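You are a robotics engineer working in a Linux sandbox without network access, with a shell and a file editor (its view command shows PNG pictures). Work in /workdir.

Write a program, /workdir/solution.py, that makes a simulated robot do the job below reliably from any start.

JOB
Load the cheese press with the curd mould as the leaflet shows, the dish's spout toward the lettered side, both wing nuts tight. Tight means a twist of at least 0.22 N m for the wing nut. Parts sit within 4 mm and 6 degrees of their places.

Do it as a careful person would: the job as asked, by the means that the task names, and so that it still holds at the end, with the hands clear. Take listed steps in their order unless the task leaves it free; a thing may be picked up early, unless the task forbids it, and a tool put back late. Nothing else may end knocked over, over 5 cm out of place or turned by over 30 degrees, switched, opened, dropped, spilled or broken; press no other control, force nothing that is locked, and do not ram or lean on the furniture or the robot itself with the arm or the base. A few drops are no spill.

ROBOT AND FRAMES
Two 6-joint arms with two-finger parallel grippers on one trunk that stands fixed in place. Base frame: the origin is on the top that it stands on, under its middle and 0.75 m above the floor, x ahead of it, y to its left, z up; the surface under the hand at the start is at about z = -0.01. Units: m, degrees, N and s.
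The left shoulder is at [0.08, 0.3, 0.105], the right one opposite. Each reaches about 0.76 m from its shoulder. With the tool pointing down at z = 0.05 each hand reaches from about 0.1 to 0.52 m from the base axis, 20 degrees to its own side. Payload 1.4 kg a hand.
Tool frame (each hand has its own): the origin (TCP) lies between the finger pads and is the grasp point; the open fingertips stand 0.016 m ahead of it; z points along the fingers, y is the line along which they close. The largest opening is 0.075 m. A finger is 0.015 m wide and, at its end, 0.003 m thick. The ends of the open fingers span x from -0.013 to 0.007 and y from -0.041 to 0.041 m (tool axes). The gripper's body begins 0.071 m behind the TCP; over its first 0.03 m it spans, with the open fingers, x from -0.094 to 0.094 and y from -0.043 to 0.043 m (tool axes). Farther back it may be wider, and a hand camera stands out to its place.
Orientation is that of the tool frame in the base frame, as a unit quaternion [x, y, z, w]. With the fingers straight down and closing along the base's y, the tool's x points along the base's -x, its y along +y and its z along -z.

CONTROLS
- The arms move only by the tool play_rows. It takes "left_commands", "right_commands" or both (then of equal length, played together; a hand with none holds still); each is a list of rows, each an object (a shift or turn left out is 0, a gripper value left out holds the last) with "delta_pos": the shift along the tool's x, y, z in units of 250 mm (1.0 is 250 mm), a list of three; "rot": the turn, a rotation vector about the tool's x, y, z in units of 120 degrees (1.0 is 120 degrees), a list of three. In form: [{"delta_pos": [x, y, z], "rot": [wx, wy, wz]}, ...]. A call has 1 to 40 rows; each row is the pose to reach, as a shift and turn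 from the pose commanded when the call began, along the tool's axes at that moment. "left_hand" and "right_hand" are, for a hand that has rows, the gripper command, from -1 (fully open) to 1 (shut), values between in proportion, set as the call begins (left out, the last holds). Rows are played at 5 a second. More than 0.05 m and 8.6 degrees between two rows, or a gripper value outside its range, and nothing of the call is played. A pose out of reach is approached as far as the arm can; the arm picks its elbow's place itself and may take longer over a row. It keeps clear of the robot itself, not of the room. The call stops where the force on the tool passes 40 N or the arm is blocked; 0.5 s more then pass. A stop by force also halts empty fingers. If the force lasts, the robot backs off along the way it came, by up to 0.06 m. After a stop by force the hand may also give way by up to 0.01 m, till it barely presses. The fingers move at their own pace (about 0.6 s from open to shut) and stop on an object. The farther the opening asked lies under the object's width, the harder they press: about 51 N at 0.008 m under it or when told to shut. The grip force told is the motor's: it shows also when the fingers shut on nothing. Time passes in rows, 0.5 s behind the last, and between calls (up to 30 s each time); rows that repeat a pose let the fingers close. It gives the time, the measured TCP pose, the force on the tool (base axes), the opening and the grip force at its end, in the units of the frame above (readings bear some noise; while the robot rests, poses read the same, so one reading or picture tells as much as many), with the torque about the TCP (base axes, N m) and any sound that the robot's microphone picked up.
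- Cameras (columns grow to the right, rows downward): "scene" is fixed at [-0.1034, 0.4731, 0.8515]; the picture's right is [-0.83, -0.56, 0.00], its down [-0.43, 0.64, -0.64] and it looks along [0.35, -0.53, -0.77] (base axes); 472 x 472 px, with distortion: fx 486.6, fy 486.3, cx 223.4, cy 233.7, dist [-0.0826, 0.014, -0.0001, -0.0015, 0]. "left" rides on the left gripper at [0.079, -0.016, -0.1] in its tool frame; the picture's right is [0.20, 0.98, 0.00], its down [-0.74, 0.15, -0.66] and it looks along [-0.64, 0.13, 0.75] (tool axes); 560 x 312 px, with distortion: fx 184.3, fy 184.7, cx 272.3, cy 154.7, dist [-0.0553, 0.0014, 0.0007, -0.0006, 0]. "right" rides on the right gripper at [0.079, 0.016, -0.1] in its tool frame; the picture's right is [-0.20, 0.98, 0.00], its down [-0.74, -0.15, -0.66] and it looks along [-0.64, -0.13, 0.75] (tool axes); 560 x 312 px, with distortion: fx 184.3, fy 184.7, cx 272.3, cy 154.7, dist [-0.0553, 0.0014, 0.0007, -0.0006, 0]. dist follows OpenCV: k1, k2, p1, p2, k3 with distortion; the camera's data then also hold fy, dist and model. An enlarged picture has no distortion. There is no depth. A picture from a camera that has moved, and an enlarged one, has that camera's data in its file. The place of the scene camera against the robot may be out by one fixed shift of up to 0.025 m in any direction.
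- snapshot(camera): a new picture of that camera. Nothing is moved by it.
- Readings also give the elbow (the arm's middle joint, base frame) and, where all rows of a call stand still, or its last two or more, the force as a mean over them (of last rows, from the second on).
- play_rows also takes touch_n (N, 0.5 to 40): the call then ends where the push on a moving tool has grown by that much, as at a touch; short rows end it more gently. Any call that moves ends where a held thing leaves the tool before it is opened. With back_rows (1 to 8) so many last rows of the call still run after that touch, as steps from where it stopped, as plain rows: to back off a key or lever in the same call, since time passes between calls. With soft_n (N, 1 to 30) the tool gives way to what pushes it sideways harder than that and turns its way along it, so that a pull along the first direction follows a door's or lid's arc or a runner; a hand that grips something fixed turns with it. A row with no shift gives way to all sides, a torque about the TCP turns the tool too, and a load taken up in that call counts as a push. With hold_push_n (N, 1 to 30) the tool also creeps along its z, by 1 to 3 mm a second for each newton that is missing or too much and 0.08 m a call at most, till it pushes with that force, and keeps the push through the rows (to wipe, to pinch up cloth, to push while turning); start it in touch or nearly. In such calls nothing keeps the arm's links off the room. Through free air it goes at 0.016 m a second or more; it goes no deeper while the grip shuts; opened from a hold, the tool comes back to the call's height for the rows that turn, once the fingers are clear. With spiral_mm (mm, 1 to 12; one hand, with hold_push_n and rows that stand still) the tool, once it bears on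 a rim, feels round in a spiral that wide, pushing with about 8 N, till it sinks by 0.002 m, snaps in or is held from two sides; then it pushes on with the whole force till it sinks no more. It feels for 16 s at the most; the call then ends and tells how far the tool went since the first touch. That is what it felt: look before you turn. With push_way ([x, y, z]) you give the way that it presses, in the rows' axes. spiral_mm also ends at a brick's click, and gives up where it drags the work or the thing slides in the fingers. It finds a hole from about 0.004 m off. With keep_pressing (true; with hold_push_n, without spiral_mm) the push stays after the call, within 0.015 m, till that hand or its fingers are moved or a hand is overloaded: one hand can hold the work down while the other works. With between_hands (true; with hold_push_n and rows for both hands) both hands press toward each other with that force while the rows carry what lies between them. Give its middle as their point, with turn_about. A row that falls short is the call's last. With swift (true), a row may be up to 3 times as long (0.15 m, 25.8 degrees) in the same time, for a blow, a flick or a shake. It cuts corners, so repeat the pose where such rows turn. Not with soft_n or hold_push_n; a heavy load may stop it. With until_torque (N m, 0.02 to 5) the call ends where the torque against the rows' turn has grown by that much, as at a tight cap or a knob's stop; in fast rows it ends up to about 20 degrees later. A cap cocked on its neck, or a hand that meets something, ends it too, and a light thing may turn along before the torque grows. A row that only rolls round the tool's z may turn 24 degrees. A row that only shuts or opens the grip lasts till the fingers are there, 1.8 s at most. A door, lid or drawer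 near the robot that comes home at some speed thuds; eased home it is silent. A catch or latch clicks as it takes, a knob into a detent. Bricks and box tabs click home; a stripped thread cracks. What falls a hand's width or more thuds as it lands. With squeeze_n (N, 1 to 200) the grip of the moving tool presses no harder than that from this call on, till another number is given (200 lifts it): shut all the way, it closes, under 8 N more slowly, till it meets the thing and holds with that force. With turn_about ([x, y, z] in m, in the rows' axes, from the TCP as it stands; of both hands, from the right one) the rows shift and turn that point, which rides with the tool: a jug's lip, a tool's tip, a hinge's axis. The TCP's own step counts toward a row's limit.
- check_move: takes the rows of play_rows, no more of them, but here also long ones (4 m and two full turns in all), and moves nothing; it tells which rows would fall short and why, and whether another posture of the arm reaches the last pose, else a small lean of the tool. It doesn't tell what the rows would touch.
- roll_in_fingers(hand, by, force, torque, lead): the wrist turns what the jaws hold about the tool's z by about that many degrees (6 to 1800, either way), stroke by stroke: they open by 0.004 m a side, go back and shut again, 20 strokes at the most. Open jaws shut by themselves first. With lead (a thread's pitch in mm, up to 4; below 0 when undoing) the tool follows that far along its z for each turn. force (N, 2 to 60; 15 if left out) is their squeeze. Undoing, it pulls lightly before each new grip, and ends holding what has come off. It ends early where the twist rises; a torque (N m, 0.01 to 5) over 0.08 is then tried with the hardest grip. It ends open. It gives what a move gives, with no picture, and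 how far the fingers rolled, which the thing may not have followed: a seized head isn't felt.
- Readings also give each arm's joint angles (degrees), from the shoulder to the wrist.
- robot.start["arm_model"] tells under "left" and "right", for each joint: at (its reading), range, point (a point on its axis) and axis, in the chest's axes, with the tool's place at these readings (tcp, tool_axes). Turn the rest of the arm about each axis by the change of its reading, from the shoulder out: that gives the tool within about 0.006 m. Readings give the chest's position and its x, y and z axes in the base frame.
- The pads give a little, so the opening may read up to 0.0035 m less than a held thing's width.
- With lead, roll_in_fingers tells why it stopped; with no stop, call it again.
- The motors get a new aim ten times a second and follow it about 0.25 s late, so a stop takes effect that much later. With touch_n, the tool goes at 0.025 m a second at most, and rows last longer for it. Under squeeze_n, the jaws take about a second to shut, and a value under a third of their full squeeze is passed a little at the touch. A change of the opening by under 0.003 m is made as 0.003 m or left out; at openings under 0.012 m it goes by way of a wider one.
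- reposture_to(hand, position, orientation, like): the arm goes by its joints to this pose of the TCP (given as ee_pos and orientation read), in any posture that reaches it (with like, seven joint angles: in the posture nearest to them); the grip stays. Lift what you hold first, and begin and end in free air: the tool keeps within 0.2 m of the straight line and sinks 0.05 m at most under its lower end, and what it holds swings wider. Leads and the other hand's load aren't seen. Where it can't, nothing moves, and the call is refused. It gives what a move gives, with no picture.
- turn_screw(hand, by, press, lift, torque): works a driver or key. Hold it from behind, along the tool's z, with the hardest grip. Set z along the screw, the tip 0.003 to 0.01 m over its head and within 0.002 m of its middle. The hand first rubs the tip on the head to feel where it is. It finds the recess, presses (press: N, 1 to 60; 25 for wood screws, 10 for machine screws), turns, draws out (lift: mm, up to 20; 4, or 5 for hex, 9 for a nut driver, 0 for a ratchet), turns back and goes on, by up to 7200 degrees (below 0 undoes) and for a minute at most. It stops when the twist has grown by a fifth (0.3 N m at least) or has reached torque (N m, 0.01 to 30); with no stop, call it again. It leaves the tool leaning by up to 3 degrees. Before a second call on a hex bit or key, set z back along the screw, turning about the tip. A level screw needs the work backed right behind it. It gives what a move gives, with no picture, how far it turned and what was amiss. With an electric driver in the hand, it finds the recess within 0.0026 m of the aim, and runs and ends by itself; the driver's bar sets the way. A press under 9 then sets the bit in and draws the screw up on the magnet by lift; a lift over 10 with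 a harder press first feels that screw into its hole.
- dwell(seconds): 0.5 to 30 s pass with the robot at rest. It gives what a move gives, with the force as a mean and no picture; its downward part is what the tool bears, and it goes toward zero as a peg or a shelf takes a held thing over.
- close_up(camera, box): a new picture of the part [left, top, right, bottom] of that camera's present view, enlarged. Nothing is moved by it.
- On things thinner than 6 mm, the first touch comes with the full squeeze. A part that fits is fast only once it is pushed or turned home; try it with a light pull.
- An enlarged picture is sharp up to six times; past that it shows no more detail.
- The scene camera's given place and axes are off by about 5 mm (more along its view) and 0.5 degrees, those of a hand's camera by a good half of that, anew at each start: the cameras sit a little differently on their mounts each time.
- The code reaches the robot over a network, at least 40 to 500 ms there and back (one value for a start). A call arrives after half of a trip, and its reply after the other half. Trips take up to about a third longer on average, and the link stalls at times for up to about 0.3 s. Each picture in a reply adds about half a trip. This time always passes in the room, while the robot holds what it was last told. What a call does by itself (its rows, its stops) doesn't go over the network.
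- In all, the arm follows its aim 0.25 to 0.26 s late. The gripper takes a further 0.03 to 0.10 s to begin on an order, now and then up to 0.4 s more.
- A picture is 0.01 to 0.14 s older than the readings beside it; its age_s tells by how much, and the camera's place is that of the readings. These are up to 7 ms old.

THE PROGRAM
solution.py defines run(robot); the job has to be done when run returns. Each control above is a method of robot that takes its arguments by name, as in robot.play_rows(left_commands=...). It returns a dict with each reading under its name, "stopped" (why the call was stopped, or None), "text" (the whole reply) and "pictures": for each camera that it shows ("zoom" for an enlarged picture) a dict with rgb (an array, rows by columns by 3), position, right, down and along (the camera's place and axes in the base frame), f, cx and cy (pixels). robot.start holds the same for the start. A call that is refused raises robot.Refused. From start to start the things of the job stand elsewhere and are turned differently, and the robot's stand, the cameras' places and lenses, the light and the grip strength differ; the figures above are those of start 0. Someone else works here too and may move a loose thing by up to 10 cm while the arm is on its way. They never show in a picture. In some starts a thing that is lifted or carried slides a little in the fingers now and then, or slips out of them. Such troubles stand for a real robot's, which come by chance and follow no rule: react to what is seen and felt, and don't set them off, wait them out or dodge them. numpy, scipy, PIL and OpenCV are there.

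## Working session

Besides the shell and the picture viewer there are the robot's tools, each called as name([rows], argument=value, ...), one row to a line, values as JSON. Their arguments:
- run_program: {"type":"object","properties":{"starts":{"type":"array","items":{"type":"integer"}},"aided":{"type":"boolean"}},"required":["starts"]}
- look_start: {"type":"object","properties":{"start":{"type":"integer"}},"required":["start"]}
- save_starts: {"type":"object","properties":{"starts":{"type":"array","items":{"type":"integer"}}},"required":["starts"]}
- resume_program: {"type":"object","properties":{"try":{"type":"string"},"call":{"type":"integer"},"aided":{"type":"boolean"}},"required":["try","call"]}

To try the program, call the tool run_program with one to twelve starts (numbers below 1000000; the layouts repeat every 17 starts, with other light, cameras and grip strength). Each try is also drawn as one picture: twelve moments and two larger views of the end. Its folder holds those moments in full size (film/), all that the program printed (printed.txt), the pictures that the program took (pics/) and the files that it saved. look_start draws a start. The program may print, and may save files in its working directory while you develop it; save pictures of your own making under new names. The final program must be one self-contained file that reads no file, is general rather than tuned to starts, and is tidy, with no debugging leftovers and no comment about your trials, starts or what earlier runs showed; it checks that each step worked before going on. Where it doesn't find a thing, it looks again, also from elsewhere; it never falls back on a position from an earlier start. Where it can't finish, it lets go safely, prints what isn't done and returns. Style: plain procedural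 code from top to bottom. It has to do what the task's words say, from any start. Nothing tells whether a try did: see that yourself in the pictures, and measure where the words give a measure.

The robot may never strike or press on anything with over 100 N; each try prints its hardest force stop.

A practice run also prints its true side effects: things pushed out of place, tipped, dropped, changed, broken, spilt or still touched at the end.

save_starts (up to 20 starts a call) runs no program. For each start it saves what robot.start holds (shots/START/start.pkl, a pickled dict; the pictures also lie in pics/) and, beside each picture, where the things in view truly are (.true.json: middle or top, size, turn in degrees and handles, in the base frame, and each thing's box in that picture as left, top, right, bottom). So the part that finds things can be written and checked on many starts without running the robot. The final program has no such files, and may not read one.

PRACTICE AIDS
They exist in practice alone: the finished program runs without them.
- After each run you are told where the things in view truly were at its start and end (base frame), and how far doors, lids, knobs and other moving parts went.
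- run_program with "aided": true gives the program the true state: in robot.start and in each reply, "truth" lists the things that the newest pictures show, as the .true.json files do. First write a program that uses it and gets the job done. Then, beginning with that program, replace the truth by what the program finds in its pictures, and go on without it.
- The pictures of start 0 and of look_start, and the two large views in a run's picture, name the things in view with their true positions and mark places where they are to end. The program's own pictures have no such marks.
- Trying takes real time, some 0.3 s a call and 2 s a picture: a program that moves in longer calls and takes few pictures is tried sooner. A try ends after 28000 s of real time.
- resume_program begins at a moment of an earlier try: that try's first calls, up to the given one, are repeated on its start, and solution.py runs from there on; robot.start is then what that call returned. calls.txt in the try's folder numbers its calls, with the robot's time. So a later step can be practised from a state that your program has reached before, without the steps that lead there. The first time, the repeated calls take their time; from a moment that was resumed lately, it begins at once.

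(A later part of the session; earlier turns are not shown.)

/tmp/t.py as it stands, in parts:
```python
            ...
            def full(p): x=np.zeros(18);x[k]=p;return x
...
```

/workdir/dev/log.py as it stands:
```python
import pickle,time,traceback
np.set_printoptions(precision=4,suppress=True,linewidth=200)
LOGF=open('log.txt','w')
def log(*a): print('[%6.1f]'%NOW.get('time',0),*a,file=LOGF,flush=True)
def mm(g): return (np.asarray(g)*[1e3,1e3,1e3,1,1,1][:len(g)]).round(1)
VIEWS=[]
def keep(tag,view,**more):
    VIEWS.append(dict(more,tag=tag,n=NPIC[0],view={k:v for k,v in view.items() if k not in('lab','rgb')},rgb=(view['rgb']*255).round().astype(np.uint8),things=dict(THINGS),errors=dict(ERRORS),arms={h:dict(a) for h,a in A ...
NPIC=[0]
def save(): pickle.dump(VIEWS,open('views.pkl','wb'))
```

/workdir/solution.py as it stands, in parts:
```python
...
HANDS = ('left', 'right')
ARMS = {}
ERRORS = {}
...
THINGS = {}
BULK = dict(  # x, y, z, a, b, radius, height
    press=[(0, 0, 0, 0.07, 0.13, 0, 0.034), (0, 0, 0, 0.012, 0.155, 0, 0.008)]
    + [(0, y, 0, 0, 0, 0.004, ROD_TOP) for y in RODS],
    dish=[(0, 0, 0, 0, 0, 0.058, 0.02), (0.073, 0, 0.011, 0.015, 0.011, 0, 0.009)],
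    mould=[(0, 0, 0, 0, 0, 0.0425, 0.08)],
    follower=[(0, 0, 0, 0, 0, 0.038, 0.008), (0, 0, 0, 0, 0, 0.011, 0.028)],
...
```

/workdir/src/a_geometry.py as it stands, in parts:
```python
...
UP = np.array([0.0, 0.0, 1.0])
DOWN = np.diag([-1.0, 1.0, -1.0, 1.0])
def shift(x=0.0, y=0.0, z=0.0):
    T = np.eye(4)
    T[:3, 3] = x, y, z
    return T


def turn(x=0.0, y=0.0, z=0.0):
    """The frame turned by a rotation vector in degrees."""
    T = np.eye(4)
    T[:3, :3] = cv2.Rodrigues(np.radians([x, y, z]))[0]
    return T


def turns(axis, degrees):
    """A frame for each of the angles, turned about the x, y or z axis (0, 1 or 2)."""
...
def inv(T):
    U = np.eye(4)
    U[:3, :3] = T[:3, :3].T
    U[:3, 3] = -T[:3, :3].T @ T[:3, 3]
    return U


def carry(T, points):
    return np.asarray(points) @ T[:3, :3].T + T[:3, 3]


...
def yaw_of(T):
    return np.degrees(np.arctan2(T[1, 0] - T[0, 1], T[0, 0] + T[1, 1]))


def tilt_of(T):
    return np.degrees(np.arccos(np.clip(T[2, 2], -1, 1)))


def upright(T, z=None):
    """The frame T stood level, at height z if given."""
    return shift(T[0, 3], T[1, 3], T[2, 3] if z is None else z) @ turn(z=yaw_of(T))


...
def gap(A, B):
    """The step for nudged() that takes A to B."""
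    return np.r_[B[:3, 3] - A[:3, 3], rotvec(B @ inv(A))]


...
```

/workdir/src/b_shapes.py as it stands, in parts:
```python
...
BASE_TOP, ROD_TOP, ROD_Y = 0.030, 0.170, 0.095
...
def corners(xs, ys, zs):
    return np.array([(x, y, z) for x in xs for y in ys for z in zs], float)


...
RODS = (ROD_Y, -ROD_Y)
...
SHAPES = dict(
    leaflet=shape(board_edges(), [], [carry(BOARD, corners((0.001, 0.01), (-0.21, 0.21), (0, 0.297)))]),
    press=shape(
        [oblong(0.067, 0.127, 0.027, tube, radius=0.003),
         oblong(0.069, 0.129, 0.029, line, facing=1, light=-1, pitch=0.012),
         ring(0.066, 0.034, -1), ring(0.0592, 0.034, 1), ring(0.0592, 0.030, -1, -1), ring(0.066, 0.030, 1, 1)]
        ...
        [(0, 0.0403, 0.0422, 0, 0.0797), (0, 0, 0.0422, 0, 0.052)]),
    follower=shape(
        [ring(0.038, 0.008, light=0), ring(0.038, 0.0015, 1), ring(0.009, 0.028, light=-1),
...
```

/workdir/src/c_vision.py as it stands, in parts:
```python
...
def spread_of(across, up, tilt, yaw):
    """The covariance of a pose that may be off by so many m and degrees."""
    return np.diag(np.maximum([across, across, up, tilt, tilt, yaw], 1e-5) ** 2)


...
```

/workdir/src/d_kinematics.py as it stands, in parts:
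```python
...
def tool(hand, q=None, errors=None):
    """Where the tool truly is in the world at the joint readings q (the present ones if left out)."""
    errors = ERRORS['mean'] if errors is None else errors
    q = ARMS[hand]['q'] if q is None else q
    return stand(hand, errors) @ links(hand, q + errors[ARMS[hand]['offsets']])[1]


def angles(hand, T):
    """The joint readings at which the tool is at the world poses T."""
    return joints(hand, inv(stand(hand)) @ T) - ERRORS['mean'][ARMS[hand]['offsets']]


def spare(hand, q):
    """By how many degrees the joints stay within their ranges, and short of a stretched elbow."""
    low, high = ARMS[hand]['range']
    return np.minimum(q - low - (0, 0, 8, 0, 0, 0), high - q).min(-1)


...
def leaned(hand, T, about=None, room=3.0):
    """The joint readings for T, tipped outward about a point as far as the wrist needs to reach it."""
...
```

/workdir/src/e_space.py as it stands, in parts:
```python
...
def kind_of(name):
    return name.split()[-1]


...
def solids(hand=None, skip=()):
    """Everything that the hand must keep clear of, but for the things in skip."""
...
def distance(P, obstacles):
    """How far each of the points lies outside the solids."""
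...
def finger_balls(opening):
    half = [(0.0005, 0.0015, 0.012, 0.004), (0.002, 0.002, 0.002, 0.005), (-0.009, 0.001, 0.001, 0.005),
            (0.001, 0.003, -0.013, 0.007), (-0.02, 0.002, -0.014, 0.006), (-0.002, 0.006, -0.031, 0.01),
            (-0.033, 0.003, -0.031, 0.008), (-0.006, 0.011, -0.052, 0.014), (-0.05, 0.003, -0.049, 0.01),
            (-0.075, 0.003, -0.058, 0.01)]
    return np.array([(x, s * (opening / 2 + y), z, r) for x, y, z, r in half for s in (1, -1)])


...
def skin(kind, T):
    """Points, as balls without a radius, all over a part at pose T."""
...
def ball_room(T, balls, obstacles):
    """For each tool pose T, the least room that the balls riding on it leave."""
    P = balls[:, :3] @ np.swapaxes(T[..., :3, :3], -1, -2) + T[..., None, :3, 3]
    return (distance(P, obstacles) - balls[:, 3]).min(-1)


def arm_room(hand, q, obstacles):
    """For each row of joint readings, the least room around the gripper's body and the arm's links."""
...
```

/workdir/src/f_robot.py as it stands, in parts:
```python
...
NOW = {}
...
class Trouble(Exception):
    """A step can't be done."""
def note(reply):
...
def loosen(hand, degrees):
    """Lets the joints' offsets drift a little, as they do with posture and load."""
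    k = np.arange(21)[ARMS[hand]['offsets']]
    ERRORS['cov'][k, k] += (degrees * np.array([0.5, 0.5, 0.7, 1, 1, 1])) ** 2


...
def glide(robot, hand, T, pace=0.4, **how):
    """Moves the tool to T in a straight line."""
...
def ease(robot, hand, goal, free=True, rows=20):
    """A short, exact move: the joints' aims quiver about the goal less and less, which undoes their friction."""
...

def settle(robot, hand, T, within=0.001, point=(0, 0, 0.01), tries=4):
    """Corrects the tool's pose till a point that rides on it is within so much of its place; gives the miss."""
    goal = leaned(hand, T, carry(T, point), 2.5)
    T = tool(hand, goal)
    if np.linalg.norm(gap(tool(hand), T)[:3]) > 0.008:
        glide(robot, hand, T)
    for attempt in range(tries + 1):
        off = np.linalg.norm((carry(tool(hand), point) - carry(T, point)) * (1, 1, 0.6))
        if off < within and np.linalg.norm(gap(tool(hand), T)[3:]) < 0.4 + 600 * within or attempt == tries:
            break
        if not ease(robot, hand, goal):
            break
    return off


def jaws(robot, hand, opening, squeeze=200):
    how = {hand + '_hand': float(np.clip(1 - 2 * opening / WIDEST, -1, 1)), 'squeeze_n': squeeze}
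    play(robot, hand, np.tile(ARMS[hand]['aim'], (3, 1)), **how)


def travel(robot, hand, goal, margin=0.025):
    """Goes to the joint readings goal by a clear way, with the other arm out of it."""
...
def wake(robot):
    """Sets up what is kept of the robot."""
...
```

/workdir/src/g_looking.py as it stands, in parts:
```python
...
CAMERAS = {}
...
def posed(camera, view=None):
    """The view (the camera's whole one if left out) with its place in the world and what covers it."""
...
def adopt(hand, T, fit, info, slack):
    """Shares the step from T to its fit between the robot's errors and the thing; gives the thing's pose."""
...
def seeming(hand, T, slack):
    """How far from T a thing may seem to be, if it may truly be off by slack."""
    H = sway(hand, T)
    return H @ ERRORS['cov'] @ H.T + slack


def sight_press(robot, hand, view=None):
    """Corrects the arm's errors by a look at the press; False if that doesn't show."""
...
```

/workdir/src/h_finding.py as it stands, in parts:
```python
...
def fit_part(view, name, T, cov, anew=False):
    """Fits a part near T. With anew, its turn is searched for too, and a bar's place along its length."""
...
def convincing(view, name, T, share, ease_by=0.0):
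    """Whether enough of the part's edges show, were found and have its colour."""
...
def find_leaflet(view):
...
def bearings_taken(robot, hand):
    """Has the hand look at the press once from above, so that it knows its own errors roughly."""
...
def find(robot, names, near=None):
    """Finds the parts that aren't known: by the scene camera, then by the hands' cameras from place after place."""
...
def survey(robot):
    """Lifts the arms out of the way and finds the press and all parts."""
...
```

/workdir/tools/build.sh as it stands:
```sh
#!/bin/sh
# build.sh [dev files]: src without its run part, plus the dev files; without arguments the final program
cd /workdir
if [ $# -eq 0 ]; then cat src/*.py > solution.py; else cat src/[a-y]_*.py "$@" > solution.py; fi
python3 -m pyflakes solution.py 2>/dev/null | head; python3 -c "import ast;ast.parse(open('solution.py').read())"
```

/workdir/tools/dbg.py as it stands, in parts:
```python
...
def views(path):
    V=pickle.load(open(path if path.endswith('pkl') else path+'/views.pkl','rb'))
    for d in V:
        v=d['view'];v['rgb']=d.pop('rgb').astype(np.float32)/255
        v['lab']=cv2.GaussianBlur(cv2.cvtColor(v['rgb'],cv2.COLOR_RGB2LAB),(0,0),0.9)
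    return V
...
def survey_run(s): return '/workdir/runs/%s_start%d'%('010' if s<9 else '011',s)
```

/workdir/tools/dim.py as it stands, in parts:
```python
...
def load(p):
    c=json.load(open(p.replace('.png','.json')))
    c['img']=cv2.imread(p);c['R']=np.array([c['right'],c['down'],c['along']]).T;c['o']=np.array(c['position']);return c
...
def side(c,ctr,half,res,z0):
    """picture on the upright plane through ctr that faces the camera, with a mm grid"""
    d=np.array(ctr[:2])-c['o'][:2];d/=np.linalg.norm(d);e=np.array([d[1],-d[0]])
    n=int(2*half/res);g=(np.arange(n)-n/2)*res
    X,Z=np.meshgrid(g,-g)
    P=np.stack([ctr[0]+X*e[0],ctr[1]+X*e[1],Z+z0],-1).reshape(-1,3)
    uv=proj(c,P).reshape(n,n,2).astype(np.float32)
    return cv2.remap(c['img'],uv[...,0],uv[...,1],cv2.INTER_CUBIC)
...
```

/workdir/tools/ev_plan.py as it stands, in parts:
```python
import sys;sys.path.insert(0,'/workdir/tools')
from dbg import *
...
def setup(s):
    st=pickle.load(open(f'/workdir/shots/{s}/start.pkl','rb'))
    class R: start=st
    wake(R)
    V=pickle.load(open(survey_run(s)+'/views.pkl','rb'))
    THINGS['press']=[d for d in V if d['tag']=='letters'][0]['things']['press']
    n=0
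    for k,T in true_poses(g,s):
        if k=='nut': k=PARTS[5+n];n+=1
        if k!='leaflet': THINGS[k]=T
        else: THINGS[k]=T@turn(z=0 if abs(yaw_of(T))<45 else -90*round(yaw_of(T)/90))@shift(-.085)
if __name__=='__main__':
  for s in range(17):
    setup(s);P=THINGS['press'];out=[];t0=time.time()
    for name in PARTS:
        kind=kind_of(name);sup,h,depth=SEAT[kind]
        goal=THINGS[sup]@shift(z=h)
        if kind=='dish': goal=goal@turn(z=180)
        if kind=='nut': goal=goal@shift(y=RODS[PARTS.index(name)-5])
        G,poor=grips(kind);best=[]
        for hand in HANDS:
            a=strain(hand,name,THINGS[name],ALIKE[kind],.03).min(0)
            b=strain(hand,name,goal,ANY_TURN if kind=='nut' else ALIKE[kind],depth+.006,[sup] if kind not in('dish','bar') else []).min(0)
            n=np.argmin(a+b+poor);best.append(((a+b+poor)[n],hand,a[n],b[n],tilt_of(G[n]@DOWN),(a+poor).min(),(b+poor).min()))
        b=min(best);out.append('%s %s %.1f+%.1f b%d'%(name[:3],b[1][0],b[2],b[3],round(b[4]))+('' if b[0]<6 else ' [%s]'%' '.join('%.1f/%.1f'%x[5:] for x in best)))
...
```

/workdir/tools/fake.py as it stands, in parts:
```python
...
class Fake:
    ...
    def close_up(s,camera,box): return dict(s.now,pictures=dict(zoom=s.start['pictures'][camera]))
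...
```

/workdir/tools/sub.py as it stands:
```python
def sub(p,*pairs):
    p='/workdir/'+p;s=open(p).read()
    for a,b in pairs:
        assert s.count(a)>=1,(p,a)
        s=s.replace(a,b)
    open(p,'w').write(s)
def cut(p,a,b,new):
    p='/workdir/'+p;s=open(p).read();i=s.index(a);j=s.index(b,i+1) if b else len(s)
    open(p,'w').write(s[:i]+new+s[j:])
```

View /tmp/a.png

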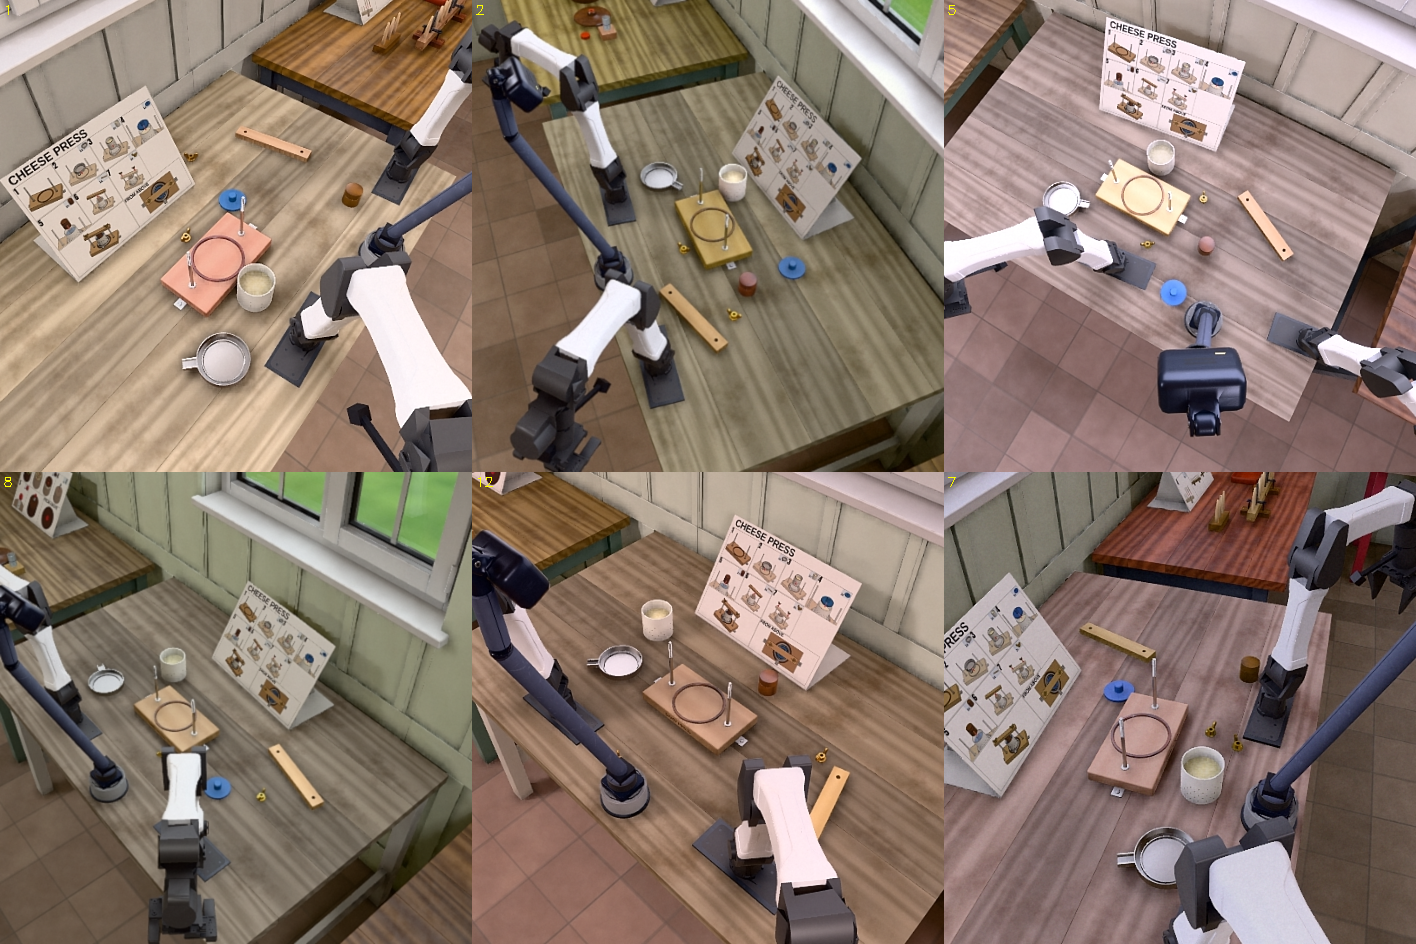

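```bash
cd /workdir && cat > src/i_choosing.py <<'EOF'
# ---------------------------------------------------------------- choosing a grip

TIP = 0.016
# What a part goes on, how high above that one's foot, and how far it slides down into or over it.
SEAT = dict(dish=('press', BASE_TOP, 0.004), mould=('dish', 0.002, 0.005), follower=('mould', 0.052, 0.028),
            block=('follower', 0.008, 0.020), bar=('press', 0.142, 0.028), nut=('press', ROD_TOP, 0.0))
ANY_TURN = np.arange(0, 360, 10.0)
ALIKE = dict(dish=[0.0], mould=ANY_TURN, follower=ANY_TURN, block=ANY_TURN, bar=[0.0, 180.0], nut=[0.0, 180.0])
# Where the fingertips take a part (they close along y), how far open they come, and how poor a choice that is.
TAKEN = dict(
    dish=[(turn(z=a) @ shift(0.0571, 0, 0.009) @ turn(z=flip), 0.016, 0) for a in range(35, 330, 10) for flip in (90, -90)],
    mould=[(shift(0.0412, 0, 0.062) @ turn(z=flip), 0.02, 0) for flip in (90, -90)],
    follower=[(shift(z=0.0115), 0.038, 0)],
    block=[(shift(z=0.028), 0.07, 0)],
    bar=[(shift(0, y, 0.004) @ turn(z=90), 0.06, (y / 0.04) ** 2) for y in (-0.03, -0.015, 0, 0.015, 0.03)],
    nut=[(shift(z=0.003), 0.034, 0), (shift(z=0.008) @ turn(z=90), 0.06, 1.0)])


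def grips(kind):
    """The tool's poses in the part's frame, leaning about the closing line; their openings; their poorness."""
    found = [(place @ DOWN @ turn(y=lean) @ shift(z=-TIP), opening, poor + (lean / 25) ** 2)
             for place, opening, poor in TAKEN[kind] for lean in range(-15, 36, 5)]
    return [np.array(column) for column in zip(*found)]


def seat_of(name):
    """Where the part is to end. The lettered side of the press is its -x side."""
    kind = kind_of(name)
    support, height, _ = SEAT[kind]
    T = upright(THINGS[support]) @ shift(z=height)
    if kind == 'nut':
        return T @ shift(y=RODS[PARTS.index(name) - 5])
    return T @ turn(z=180) if kind == 'dish' else T


def strain(hand, name, tools, opening, rise, skip=()):
    """How awkward each of the tool poses is for holding the part, there and up to rise above."""
    arm = ARMS[hand]
    q = angles(hand, np.array([shift(z=z) @ tools for z in (0, rise / 2, rise)]))
    over = np.maximum(q[..., 3] - arm['range'][1, 3] + 3, 0)
    loose = spare(hand, q - over[..., None] * np.eye(6)[3]).min(0)
    tipped = over.max(0) / (6 if name == 'bar' and skip else 1.5)
    able = (loose > 1.5) & (tipped < 3)
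    q = q[:, able]
    room = np.minimum(arm_room(hand, q, solids(skip=[name])),
                      ball_room(tool(hand, q), finger_balls(opening), solids(skip=[name, 'table', *skip])) + 0.006)
    result = np.full(loose.shape, np.inf)
    result[able] = 4 * np.exp(-loose[able] / 4) + tipped[able] ** 2 + 12 * np.exp(-room.min(0, initial=1) / 0.007) \
        + (np.linalg.norm(tools[able][:, :2, 3] - arm['foot'], axis=1) / 0.55) ** 4
    return result


def strains(hand, name, T, turned, seated=False):
    """The strain for each of the part's turns at T (rows) and each grip (columns)."""
    kind = kind_of(name)
    G, openings, _ = grips(kind)
    rise, skip = (SEAT[kind][2] + 0.006, ['mould']) if seated else (0.03, [])
    return strain(hand, name, T @ turns(2, turned)[:, None] @ G, openings.max(), rise, skip)


def best_grip(name, goal, turned, seated, hands=HANDS):
    """The least strain to take the part and set it at goal, and the hand, its tool's pose in the part and its opening."""
    kind, found = kind_of(name), []
    G, openings, poor = grips(kind)
    for hand in hands:
        taking = strains(hand, name, THINGS[name], ALIKE[kind])
        total = taking + strains(hand, name, goal, turned, seated).min(0) + poor
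        m, n = np.unravel_index(np.argmin(total), total.shape)
        found.append((total[m, n], hand, turn(z=ALIKE[kind][m]) @ G[n], openings[n]))
    return min(found, key=lambda choice: choice[0])


def end_turns(name):
    return ANY_TURN if kind_of(name) == 'nut' else ALIKE[kind_of(name)]


def stopover(name):
    """A free place on the table where the part can be set down and taken anew for its seat, and the strain of that."""
    kind, best = kind_of(name), (np.inf, None)
    poor, turned = grips(kind)[2], np.arange(0, 360, 15.0) if kind not in ROUND else ANY_TURN
    first = [strains(hand, name, THINGS[name], ALIKE[kind]).min(0) + poor for hand in HANDS]
    last = [strains(hand, name, seat_of(name), end_turns(name), True).min(0) + poor for hand in HANDS]
    spots = corners(np.arange(0.15, 0.46, 0.06), np.arange(-0.54, 0.55, 0.06), [0])
    obstacles = solids(skip=[name, 'table'])
    spots = spots[distance(spots + 0.01 * UP, obstacles) > 0.05]
    way = np.linalg.norm(spots - THINGS[name][:3, 3], axis=1) + np.linalg.norm(spots - THINGS['press'][:3, 3], axis=1)
    for spot in spots[np.argsort(way)[:30]]:
        poses = shift(*spot) @ turns(2, turned)
        there = [strains(hand, name, shift(*spot), turned) for hand in HANDS]
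        legs = [np.min([(strained + end).min(1) for strained, end in zip(there, ends)], 0) for ends in (first, last)]
        if kind != 'dish':
            legs = [np.minimum(leg, np.roll(leg, len(turned) // 2)) if kind not in ROUND else 0 * leg + leg.min() for leg in legs]
        total = legs[0] + legs[1] + 12 * np.exp(-ball_room(poses, skin(kind, np.eye(4)), obstacles) / 0.01)
        if total.min() < best[0]:
            best = total.min(), poses[np.argmin(total)]
    return best
EOF
python3 - <<'EOF'
import sys;sys.path.insert(0,'/workdir/tools')
from sub import *
cut('tools/ev_plan.py',"if __name__",None,'''if __name__=='__main__':
  for s in range(17):
    setup(s);P=THINGS['press'];out=[];t0=time.time()
    for name in PARTS:
        kind=kind_of(name)
        c,hand,G,o=best_grip(name,seat_of(name),end_turns(name),True)
        txt='%s %s %.1f b%d%s'%(name[:3],hand[0],c,round(tilt_of(G@DOWN)),'W' if kind=='nut' and o>.05 else '')
        if c>5:
            c2,T=stopover(name);txt+=' [%.1f %s]'%(c2,None if T is None else T[:2,3].round(2))
        out.append(txt)
        THINGS[name]=seat_of(name)
    print(s,P[:2,3].round(2),'%.0fs'%(time.time()-t0),' | '.join(out))
''')
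sub('tools/ev_plan.py',("        else: THINGS[k]=T@turn(z=0 if abs(yaw_of(T))<45 else -90*round(yaw_of(T)/90))@shift(-.085)\n","""    d=[d for d in views(survey_run(s)) if d['tag']=='parked'][0]
    L=[d for d in V if d['tag']=='letters'][0]['view']['T']
    find_leaflet(dict(d['view'],T=L))
"""))
EOF
python3 tools/ev_plan.py
```

```text
0 [ 0.21 -0.01] 0s dis l 2.7 b0 | mou l 0.5 b5 | fol r 0.5 b10 | blo r 0.7 b10 | bar r 1.8 b15 | fir r 2.9 b25 | sec r 1.7 b15
1 [0.33 0.26] 5s dis l 3.0 b10 | mou l 0.4 b5 | fol l 0.6 b10 | blo l 0.9 b10 | bar l 7.6 b15 [4.1 [0.15 0.  ]] | fir l 4.1 b20 | sec l 9.6 b35 [5.0 [0.15 0.06]]
2 [0.3 0.1] 2s dis l 2.9 b0 | mou l 0.4 b5 | fol r 2.0 b20 | blo r 2.1 b25 | bar l 2.7 b15 | fir l 5.9 b25W [6.4 [0.27 0.36]] | sec r 2.1 b20
3 [ 0.3  -0.28] 0s dis r 3.3 b10 | mou r 0.4 b5 | fol r 0.7 b10 | blo r 0.7 b10 | bar r 3.7 b5 | fir r 2.8 b15W | sec r 1.7 b15
4 [ 0.32 -0.25] 0s dis r 2.8 b0 | mou r 0.3 b5 | fol r 0.6 b10 | blo r 0.6 b10 | bar r 3.6 b5 | fir r 3.0 b20 | sec r 1.9 b15
5 [0.3 0.3] 3s dis l 2.6 b0 | mou l 0.4 b5 | fol l 0.4 b5 | blo l 0.5 b10 | bar l 4.2 b5 | fir l 6.1 b10W [4.1 [0.15 0.48]] | sec l 10.4 b30 [6.8 [0.15 0.  ]]
6 [ 0.29 -0.12] 0s dis r 2.9 b5 | mou l 1.1 b15 | fol r 0.4 b10 | blo r 0.7 b10 | bar r 2.2 b20 | fir r 3.2 b15 | sec r 2.2 b15
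7 [ 0.3  -0.11] 0s dis l 2.9 b5 | mou r 0.3 b5 | fol r 0.6 b10 | blo r 0.8 b10 | bar r 3.3 b15 | fir r 2.9 b15 | sec r 2.2 b15W
8 [0.27 0.1 ] 4s dis l 2.9 b15 | mou l 0.4 b5 | fol r 1.4 b15 | blo l 0.9 b10 | bar r 5.7 b15 [3.0 [ 0.15 -0.12]] | fir l 8.0 b25 [8.8 [0.39 0.3 ]] | sec r 1.7 b15
9 [0.31 0.12] 3s dis l 2.6 b0 | mou l 0.5 b5 | fol l 0.4 b10 | blo r 3.0 b30 | bar l 11.1 b15 [3.1 [ 0.21 -0.18]] | fir l 3.4 b15W | sec l 2.7 b15
10 [ 0.31 -0.04] 0s dis l 3.6 b15 | mou l 1.2 b15 | fol r 0.8 b10 | blo r 1.2 b15 | bar r 2.5 b15 | fir r 3.0 b25 | sec r 2.0 b15
11 [0.3  0.02] 0s dis l 2.7 b0 | mou l 0.4 b5 | fol r 0.8 b15 | blo r 1.2 b15 | bar r 3.8 b15 | fir r 4.4 b30 | sec r 1.5 b15
12 [0.3  0.06] 6s dis l 2.9 b0 | mou l 0.4 b5 | fol r 0.9 b15 | blo r 1.9 b15 | bar r 7.4 b15 [3.0 [ 0.15 -0.06]] | fir l 5.3 b20 [1.9 [ 0.15 -0.06]] | sec r 7.5 b35W [8.9 [ 0.15 -0.12]]
13 [0.31 0.04] 0s dis l 2.8 b0 | mou l 0.4 b0 | fol l 0.9 b10 | blo r 1.3 b15 | bar r 4.0 b15 | fir l 2.3 b15 | sec r 1.6 b15
14 [0.31 0.04] 4s dis l 2.8 b0 | mou l 0.6 b5 | fol l 2.0 b15 | blo r 1.2 b15 | bar r 9.1 b15 [3.4 [0.15 0.  ]] | fir l 2.4 b15 | sec r 1.7 b15
15 [0.31 0.08] 4s dis l 2.6 b0 | mou l 0.6 b5 | fol r 2.0 b15 | blo l 1.2 b10 | bar r 7.3 b15 [3.3 [0.15 0.06]] | fir l 2.0 b15 | sec r 3.0 b15W
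16 [0.31 0.04] 0s dis l 3.4 b0 | mou l 1.0 b10 | fol r 1.1 b15 | blo l 0.8 b15 | bar r 3.9 b15 | fir l 2.9 b20W | sec r 2.7 b15
```

```bash
cd /workdir && cat > src/j_handling.py <<'EOF'
# ---------------------------------------------------------------- taking and placing

def observe(robot, hand, name, slack, view=None, anew=False):
    """Fits a resting thing in the hand's picture, which corrects its pose and the arm's errors; False if it doesn't show."""
    T = THINGS[name]
    cov = seeming(hand, T, slack)
    if view is None:
        view = close_up(robot, hand, skin(kind_of(name), T)[:, :3], 0.004 + 2 * np.sqrt(cov[0, 0] + cov[1, 1]))
    view = posed(hand, view)
    fit, share, info = fit_part(view, name, T, cov, anew)
    if not convincing(view, name, fit, share, 0.1):
        return False
    THINGS[name] = adopt(hand, T, fit, info, slack)
    return True


def spot(robot, hand, name):
    """Looks at a loose part where it was last seen and around there; False if it isn't there."""
    kind = kind_of(name)
    THINGS[name] = upright(THINGS[name], 0)
    for across, yaw in ((0.002, 4), (0.012, 90)):
        if observe(robot, hand, name, spread_of(across, 0.0004, 0.2, 0 if kind in ROUND else yaw), anew=yaw > 10):
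            return True
    return False


def check_hold(robot, hand, view=None, doubt=1.0):
    """Fits the held part in the hand's picture, as it may have shifted between the pads; False if it isn't there."""
    arm, here = ARMS[hand], tool(hand)
    name, T = arm['load'], here @ arm['hold']
    lever = T[:3, 3] - carry(here, (0, 0, 0.008))
    J = np.kron(np.eye(2), here[:3, :3])
    J[:3, 3:] = np.radians(np.cross(here[:3, :3].T, lever).T)
    cov = J @ np.diag((doubt * np.array([0.002, 0.001, 0.002, 2.5, 4, 3])) ** 2) @ J.T
    if view is None:
        view = close_up(robot, hand, skin(kind_of(name), T)[:, :3], 0.008 * doubt)
    view = posed(hand, view)
    fit, share, _ = fit_part(view, name, T, cov)
    if not convincing(view, name, fit, share, 0.1):
        return False
    arm['hold'] = inv(here) @ fit
    return True


def height_of(kind):
    return max(frame[2, 3] + height for frame, *_, height in BULK[kind])


def take(robot, name, hand, G, opening):
    """Takes the part with the tool at G in its frame and lifts it; False if it wasn't where it had been."""
    arm, kind = ARMS[hand], kind_of(name)

    def above(tips):
        T = upright(THINGS[name]) @ G
        return shift(z=tips - carry(G, (0, 0, TIP))[2]) @ T

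    was = THINGS[name]
    jaws(robot, hand, opening)
    travel(robot, hand, leaned(hand, above(0.11), room=4))
    for tips in (None, height_of(kind) + 0.014):
        if tips:
            glide(robot, hand, above(tips), 0.7)
        if not spot(robot, hand, name):
            del THINGS[name]
            return False
        moved = gap(was, THINGS[name])
        if np.linalg.norm(moved[:2]) > 0.015 or abs(moved[5]) > 10:
            return False
    settle(robot, hand, above(height_of(kind) + 0.006), 0.002, tries=2)
    glide(robot, hand, upright(THINGS[name]) @ G, 0.25)
    settle(robot, hand, upright(THINGS[name]) @ G, 0.0015, tries=2)
    jaws(robot, hand, 0)
    offset = inv(tool(hand)) @ THINGS[name]
    arm.update(load=name, hold=shift(y=inv(G)[1, 3] - offset[1, 3]) @ offset)
    loosen(hand, 0.3)
    glide(robot, hand, shift(z=0.035) @ tool(hand), 0.3)
    return check_hold(robot, hand)


def let_go(robot, hand, opening):
    """Opens the jaws and draws them up out of the part."""
    arm = ARMS[hand]
    name = arm['load']
    THINGS[name] = tool(hand) @ arm['hold']
    jaws(robot, hand, opening)
    arm['load'] = None
    loosen(hand, 0.3)
    tips = carry(tool(hand), (0, 0, TIP))[2]
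    glide(robot, hand, shift(z=THINGS[name][2, 3] + height_of(kind_of(name)) + 0.015 - tips) @ tool(hand), 0.3)


def sight_seat(robot, hand):
    """Looks at the held part and at what it goes on; False if the part is gone."""
    name = ARMS[hand]['load']
    support = SEAT[kind_of(name)][0]
    if not check_hold(robot, hand, doubt=0.6):
        return False
    sight_press(robot, hand)
    if support != 'press':
        observe(robot, hand, support, spread_of(0.0008, 0.0005, 0.3, 0))
    return True


def place(robot, hand, opening):
    """Sets the held part on its seat."""
    arm = ARMS[hand]
    name, kind = arm['load'], kind_of(arm['load'])
    depth, turned = SEAT[kind][2], end_turns(name)
    costs = strain(hand, name, seat_of(name) @ turns(2, turned) @ inv(arm['hold']), opening, depth + 0.006, ['mould'])

    def at(rise):
        return shift(z=rise) @ seat_of(name) @ turn(z=turned[np.argmin(costs)]) @ inv(arm['hold'])

    def marks():
        return carry(arm['hold'], [(0, y, 0) for y in (RODS if kind == 'bar' else [0])])

    travel(robot, hand, leaned(hand, at(depth + 0.03), carry(at(depth + 0.03), marks()).mean(0)))
    for rise, within in ((depth + 0.012, 0.002), (depth + 0.004, 0.0008)):
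        if not sight_seat(robot, hand):
            return False
        settle(robot, hand, at(rise), within, marks())
    sight_seat(robot, hand)
    settle(robot, hand, at(depth + 0.003), 0.0007, marks())
    glide(robot, hand, at(depth - 0.006), 0.08, free=False)
    for _ in range(3):
        if carry(tool(hand), marks())[:, 2].mean() - seat_of(name)[2, 3] < max(depth - 0.004, 0.0015):
            break
        ease(robot, hand, leaned(hand, at(depth - 0.007)), free=False)
    if depth > 0.01:
        glide(robot, hand, at(-0.002), 0.15, free=False)
    sight_seat(robot, hand)
    let_go(robot, hand, opening)
    return True
EOF
python3 - <<'EOF'
import sys;sys.path.insert(0,'/workdir/tools')
from sub import *
cut('src/f_robot.py','def settle','def jaws','''def settle(robot, hand, T, within=0.001, marks=((0, 0, 0.01),), tries=4):
    """Corrects the tool's pose till some points that ride on it are within so much of their places; gives the miss."""
    goal = leaned(hand, T, carry(T, marks).mean(0), 2.5)
    T = tool(hand, goal)
    if np.linalg.norm(gap(tool(hand), T)[:3]) > 0.008:
        glide(robot, hand, T)
    for attempt in range(tries + 1):
        off = np.linalg.norm((carry(tool(hand), marks) - carry(T, marks)) * (1, 1, 0.6), axis=1).max()
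        if off < within and np.linalg.norm(gap(tool(hand), T)[3:]) < 0.4 + 600 * within or attempt == tries:
            break
        if not ease(robot, hand, goal):
            break
    return off


''')
EOF
cat > dev/trace.py <<'EOF'
import functools,copy
DEPTH=[0]
def tr(name,show):
    f=globals()[name]
    @functools.wraps(f)
    def w(*a,**k):
        DEPTH[0]+=1
        try: r=f(*a,**k)
        finally: DEPTH[0]-=1
        try:
            s=show(r,*a,**k)
            if s is not None: log(' '*DEPTH[0]+name,s)
        except Exception: log('trace',name,traceback.format_exc())
        return r
    globals()[name]=w
def pose(T): return '%s y%.1f t%.1f'%(mm(T[:3,3]),yaw_of(T),tilt_of(T))
def _pic(r,robot,camera,*a,**k):
    NPIC[0]+=1;keep(camera,r,fits=[]);return None
tr('close_up',_pic);tr('snapshot',_pic)
def _fit(r,view,name,T,cov,anew=False):
    if VIEWS: VIEWS[-1]['fits'].append((name,T,cov,r[0],r[1],view['T']))
    return '#%d %s share %.2f step %s'%(len(VIEWS)-1,name,r[1],mm(gap(T,r[0])))
tr('fit_part',_fit)
def _best(r,view,body,T,cov,*a,**k):
    if body is SHAPES['press']: return _fit(r,view,'press',T,cov)
tr('best_fit',_best)
CALLS=[0]
def _note(r,reply):
    CALLS[0]+=1
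    if reply.get('stopped'): return 'STOP %s | %s'%(reply['stopped'],reply['text'][:300].replace('\n',' '))
    for k in reply:
        if 'sound' in k and reply[k]: return 'SOUND %s'%reply[k]
tr('note',_note)
def F(h): return 'F%s'%np.round(NOW[h+'_contact_force'])
tr('settle',lambda r,robot,h,T,*a,**k:'%s off %.1f %s'%(h,r*1e3,mm(gap(T,tool(h)))))
tr('glide',lambda r,robot,h,T,*a,**k:'%s %s miss %s %s'%(h,r,mm(gap(T,tool(h))),F(h)))
tr('ease',lambda r,robot,h,q,free=True,**k:None if free else '%s miss %s %s'%(h,mm(gap(tool(h,q),tool(h))),F(h)))
tr('travel',lambda r,robot,h,q,*a,**k:'%s %s q%s miss %s'%(h,r,q.round(0),mm(gap(tool(h,q),tool(h)))))
tr('jaws',lambda r,robot,h,o,*a,**k:'%s %.3f -> %.4f %.0fN call %d'%(h,o,ARMS[h]['opening'],NOW[h+'_grip_force'],CALLS[0]))
tr('check_hold',lambda r,robot,h,*a,**k:'%s part %s'%(r,pose(inv(THINGS['press'])@tool(h)@ARMS[h]['hold'])))
tr('observe',lambda r,robot,h,n,*a,**k:'%s %s %s'%(n,r,pose(inv(THINGS['press'])@THINGS[n])))
tr('identify',lambda r,robot,c,n,T:'%s %s %s'%(c,n,pose(THINGS[n]) if n in THINGS else 'no'))
tr('sight_press',lambda r,robot,h,*a:'%s %s'%(r,ERRORS['mean'][ARMS[h]['offsets']].round(1)))
tr('best_grip',lambda r,n,*a,**k:'%s %.1f %s b%.0f'%(n,r[0],r[1],tilt_of(r[2]@DOWN)))
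tr('take',lambda r,robot,n,*a:'%s %s'%(n,r))
tr('place',lambda r,*a:r)
def checkpoint(tag):
    log('CHECKPOINT',tag,'call',CALLS[0]-1)
    pickle.dump(dict(ARMS=ARMS,ERRORS=ERRORS,THINGS=THINGS,CAMERAS=CAMERAS),open('state_%s.pkl'%tag.replace(' ','_'),'wb'))
def resume(robot,path):
    S=pickle.load(open(path,'rb'))
    for k,v in S.items(): globals()[k].update(v)
    note(robot.start)
def truths():
    return [(t['name'],t['centre'],t['yaw']) for t in NOW.get('truth') or []]
EOF
cat > dev/e8.py <<'EOF'
def run(robot):
    try:
        wake(robot);survey(robot);checkpoint('survey')
        for name in PARTS[:5]:
            for attempt in range(4):
                find(robot,[name])
                c,hand,G,o=best_grip(name,seat_of(name),end_turns(name),True)
                if not ARMS[hand]['sighted']:
                    bearings_taken(robot,hand);c,hand,G,o=best_grip(name,seat_of(name),end_turns(name),True)
                if take(robot,name,hand,G,o): break
                if ARMS[hand]['load']: raise Trouble('lost')
            if not place(robot,hand,o): raise Trouble('lost')
            observe(robot,hand,name,spread_of(.002,.002,2,2))
            log('TRUTH',truths());checkpoint(name)
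    except Exception: log(traceback.format_exc())
    save()
EOF
tools/build.sh dev/log.py dev/trace.py dev/e8.py && python3 tools/fake.py 0; tail -20 /tmp/log.txt
```

```text
[   0.0]  fit_part #129 follower share 0.34 step [ 2.8  0.9  9.7  1.2  0.6 -0.4]
[   0.0] identify left follower no
[   0.0]  fit_part #130 follower share 0.16 step [ 6.7  1.  -9.1 -0.3 -0.2  0.1]
[   0.0] identify left follower no
[   0.0] Traceback (most recent call last):
  File "solution.py", line 1458, in run
    wake(robot);survey(robot);checkpoint('survey')
                ~~~~~~^^^^^^^
  File "solution.py", line 1156, in survey
    return find(robot, PARTS)
  File "solution.py", line 1138, in find
    bearings_taken(robot, hand)
    ~~~~~~~~~~~~~~^^^^^^^^^^^^^
  File "solution.py", line 1117, in bearings_taken
    tried.append(vantage(hand, skin('press', THINGS['press'])[:, :3], (0.26, 0.32, 0.4, 0.5), tried))
                 ~~~~~~~^^^^^^^^^^^^^^^^^^^^^^^^^^^^^^^^^^^^^^^^^^^^^^^^^^^^^^^^^^^^^^^^^^^^^^^^^^^^
  File "solution.py", line 1010, in vantage
    raise Trouble(f'the {hand} hand has no place to look from')
Trouble: the right hand has no place to look from
```

run_program(starts=[0,10], aided=true)

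```text
start 0: the program ran to its end; ended at 192 s after 88 calls; force stops 0; side effects: none; picture: runs/012_start0/film.png
truly, at the start (base frame, m): whey dish middle [0.312, 0.274, 0.0], turned -94.0 degrees; curd mould middle [0.341, 0.089, 0.03], turned -20.0 degrees; follower plate middle [0.294, -0.221, 0.004], turned -179.0 degrees; pressure block middle [0.182, -0.227, 0.015], turned 88.0 degrees; press bar middle [0.294, -0.397, -0.001], turned -66.0 degrees; wing nut middle [0.372, -0.166, 0.002], turned 91.0 degrees; wing nut middle [0.414, -0.288, 0.002], turned 56.0 degrees; cheese press leaflet middle [0.563, -0.078, 0.123], turned -85.0 degrees
truly, at the end (base frame, m): whey dish middle [0.206, 0.008, 0.028], turned -89.0 degrees; curd mould middle [0.221, 0.007, 0.061], turned -96.0 degrees; follower plate middle [0.294, -0.221, 0.004], turned -179.0 degrees; pressure block middle [0.182, -0.227, 0.015], turned 88.0 degrees; press bar middle [0.294, -0.397, -0.001], turned -66.0 degrees; wing nut middle [0.414, -0.288, 0.002], turned 56.0 degrees; cheese press leaflet middle [0.563, -0.078, 0.123], turned -85.0 degrees

start 10: the program ran to its end; ended at 546 s after 213 calls; force stops 0; side effects: none; picture: runs/012_start10/film.png
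truly, at the start (base frame, m): whey dish middle [0.211, 0.182, 0.003], turned 31.0 degrees; curd mould middle [0.435, 0.044, 0.033], turned 29.0 degrees; follower plate middle [0.094, -0.158, 0.007], turned -70.0 degrees; pressure block middle [0.201, -0.037, 0.018], turned -2.0 degrees; press bar middle [0.329, -0.345, 0.002], turned -83.0 degrees; wing nut middle [0.158, -0.314, 0.005], turned 110.0 degrees; wing nut middle [0.479, -0.12, 0.005], turned 137.0 degrees; cheese press leaflet middle [0.661, -0.038, 0.126], turned -98.0 degrees
truly, at the end (base frame, m): whey dish middle [0.289, -0.034, 0.031], turned -135.0 degrees; curd mould middle [0.301, -0.045, 0.064], turned 24.0 degrees; follower plate middle [0.301, -0.046, 0.092], turned 41.0 degrees; pressure block middle [0.302, -0.046, 0.111], turned -19.0 degrees; press bar middle [0.298, -0.044, 0.145], turned 86.0 degrees; wing nut middle [0.158, -0.314, 0.005], turned 110.0 degrees; wing nut middle [0.479, -0.12, 0.005], turned 137.0 degrees; cheese press leaflet middle [0.661, -0.038, 0.126], turned -98.0 degrees
```

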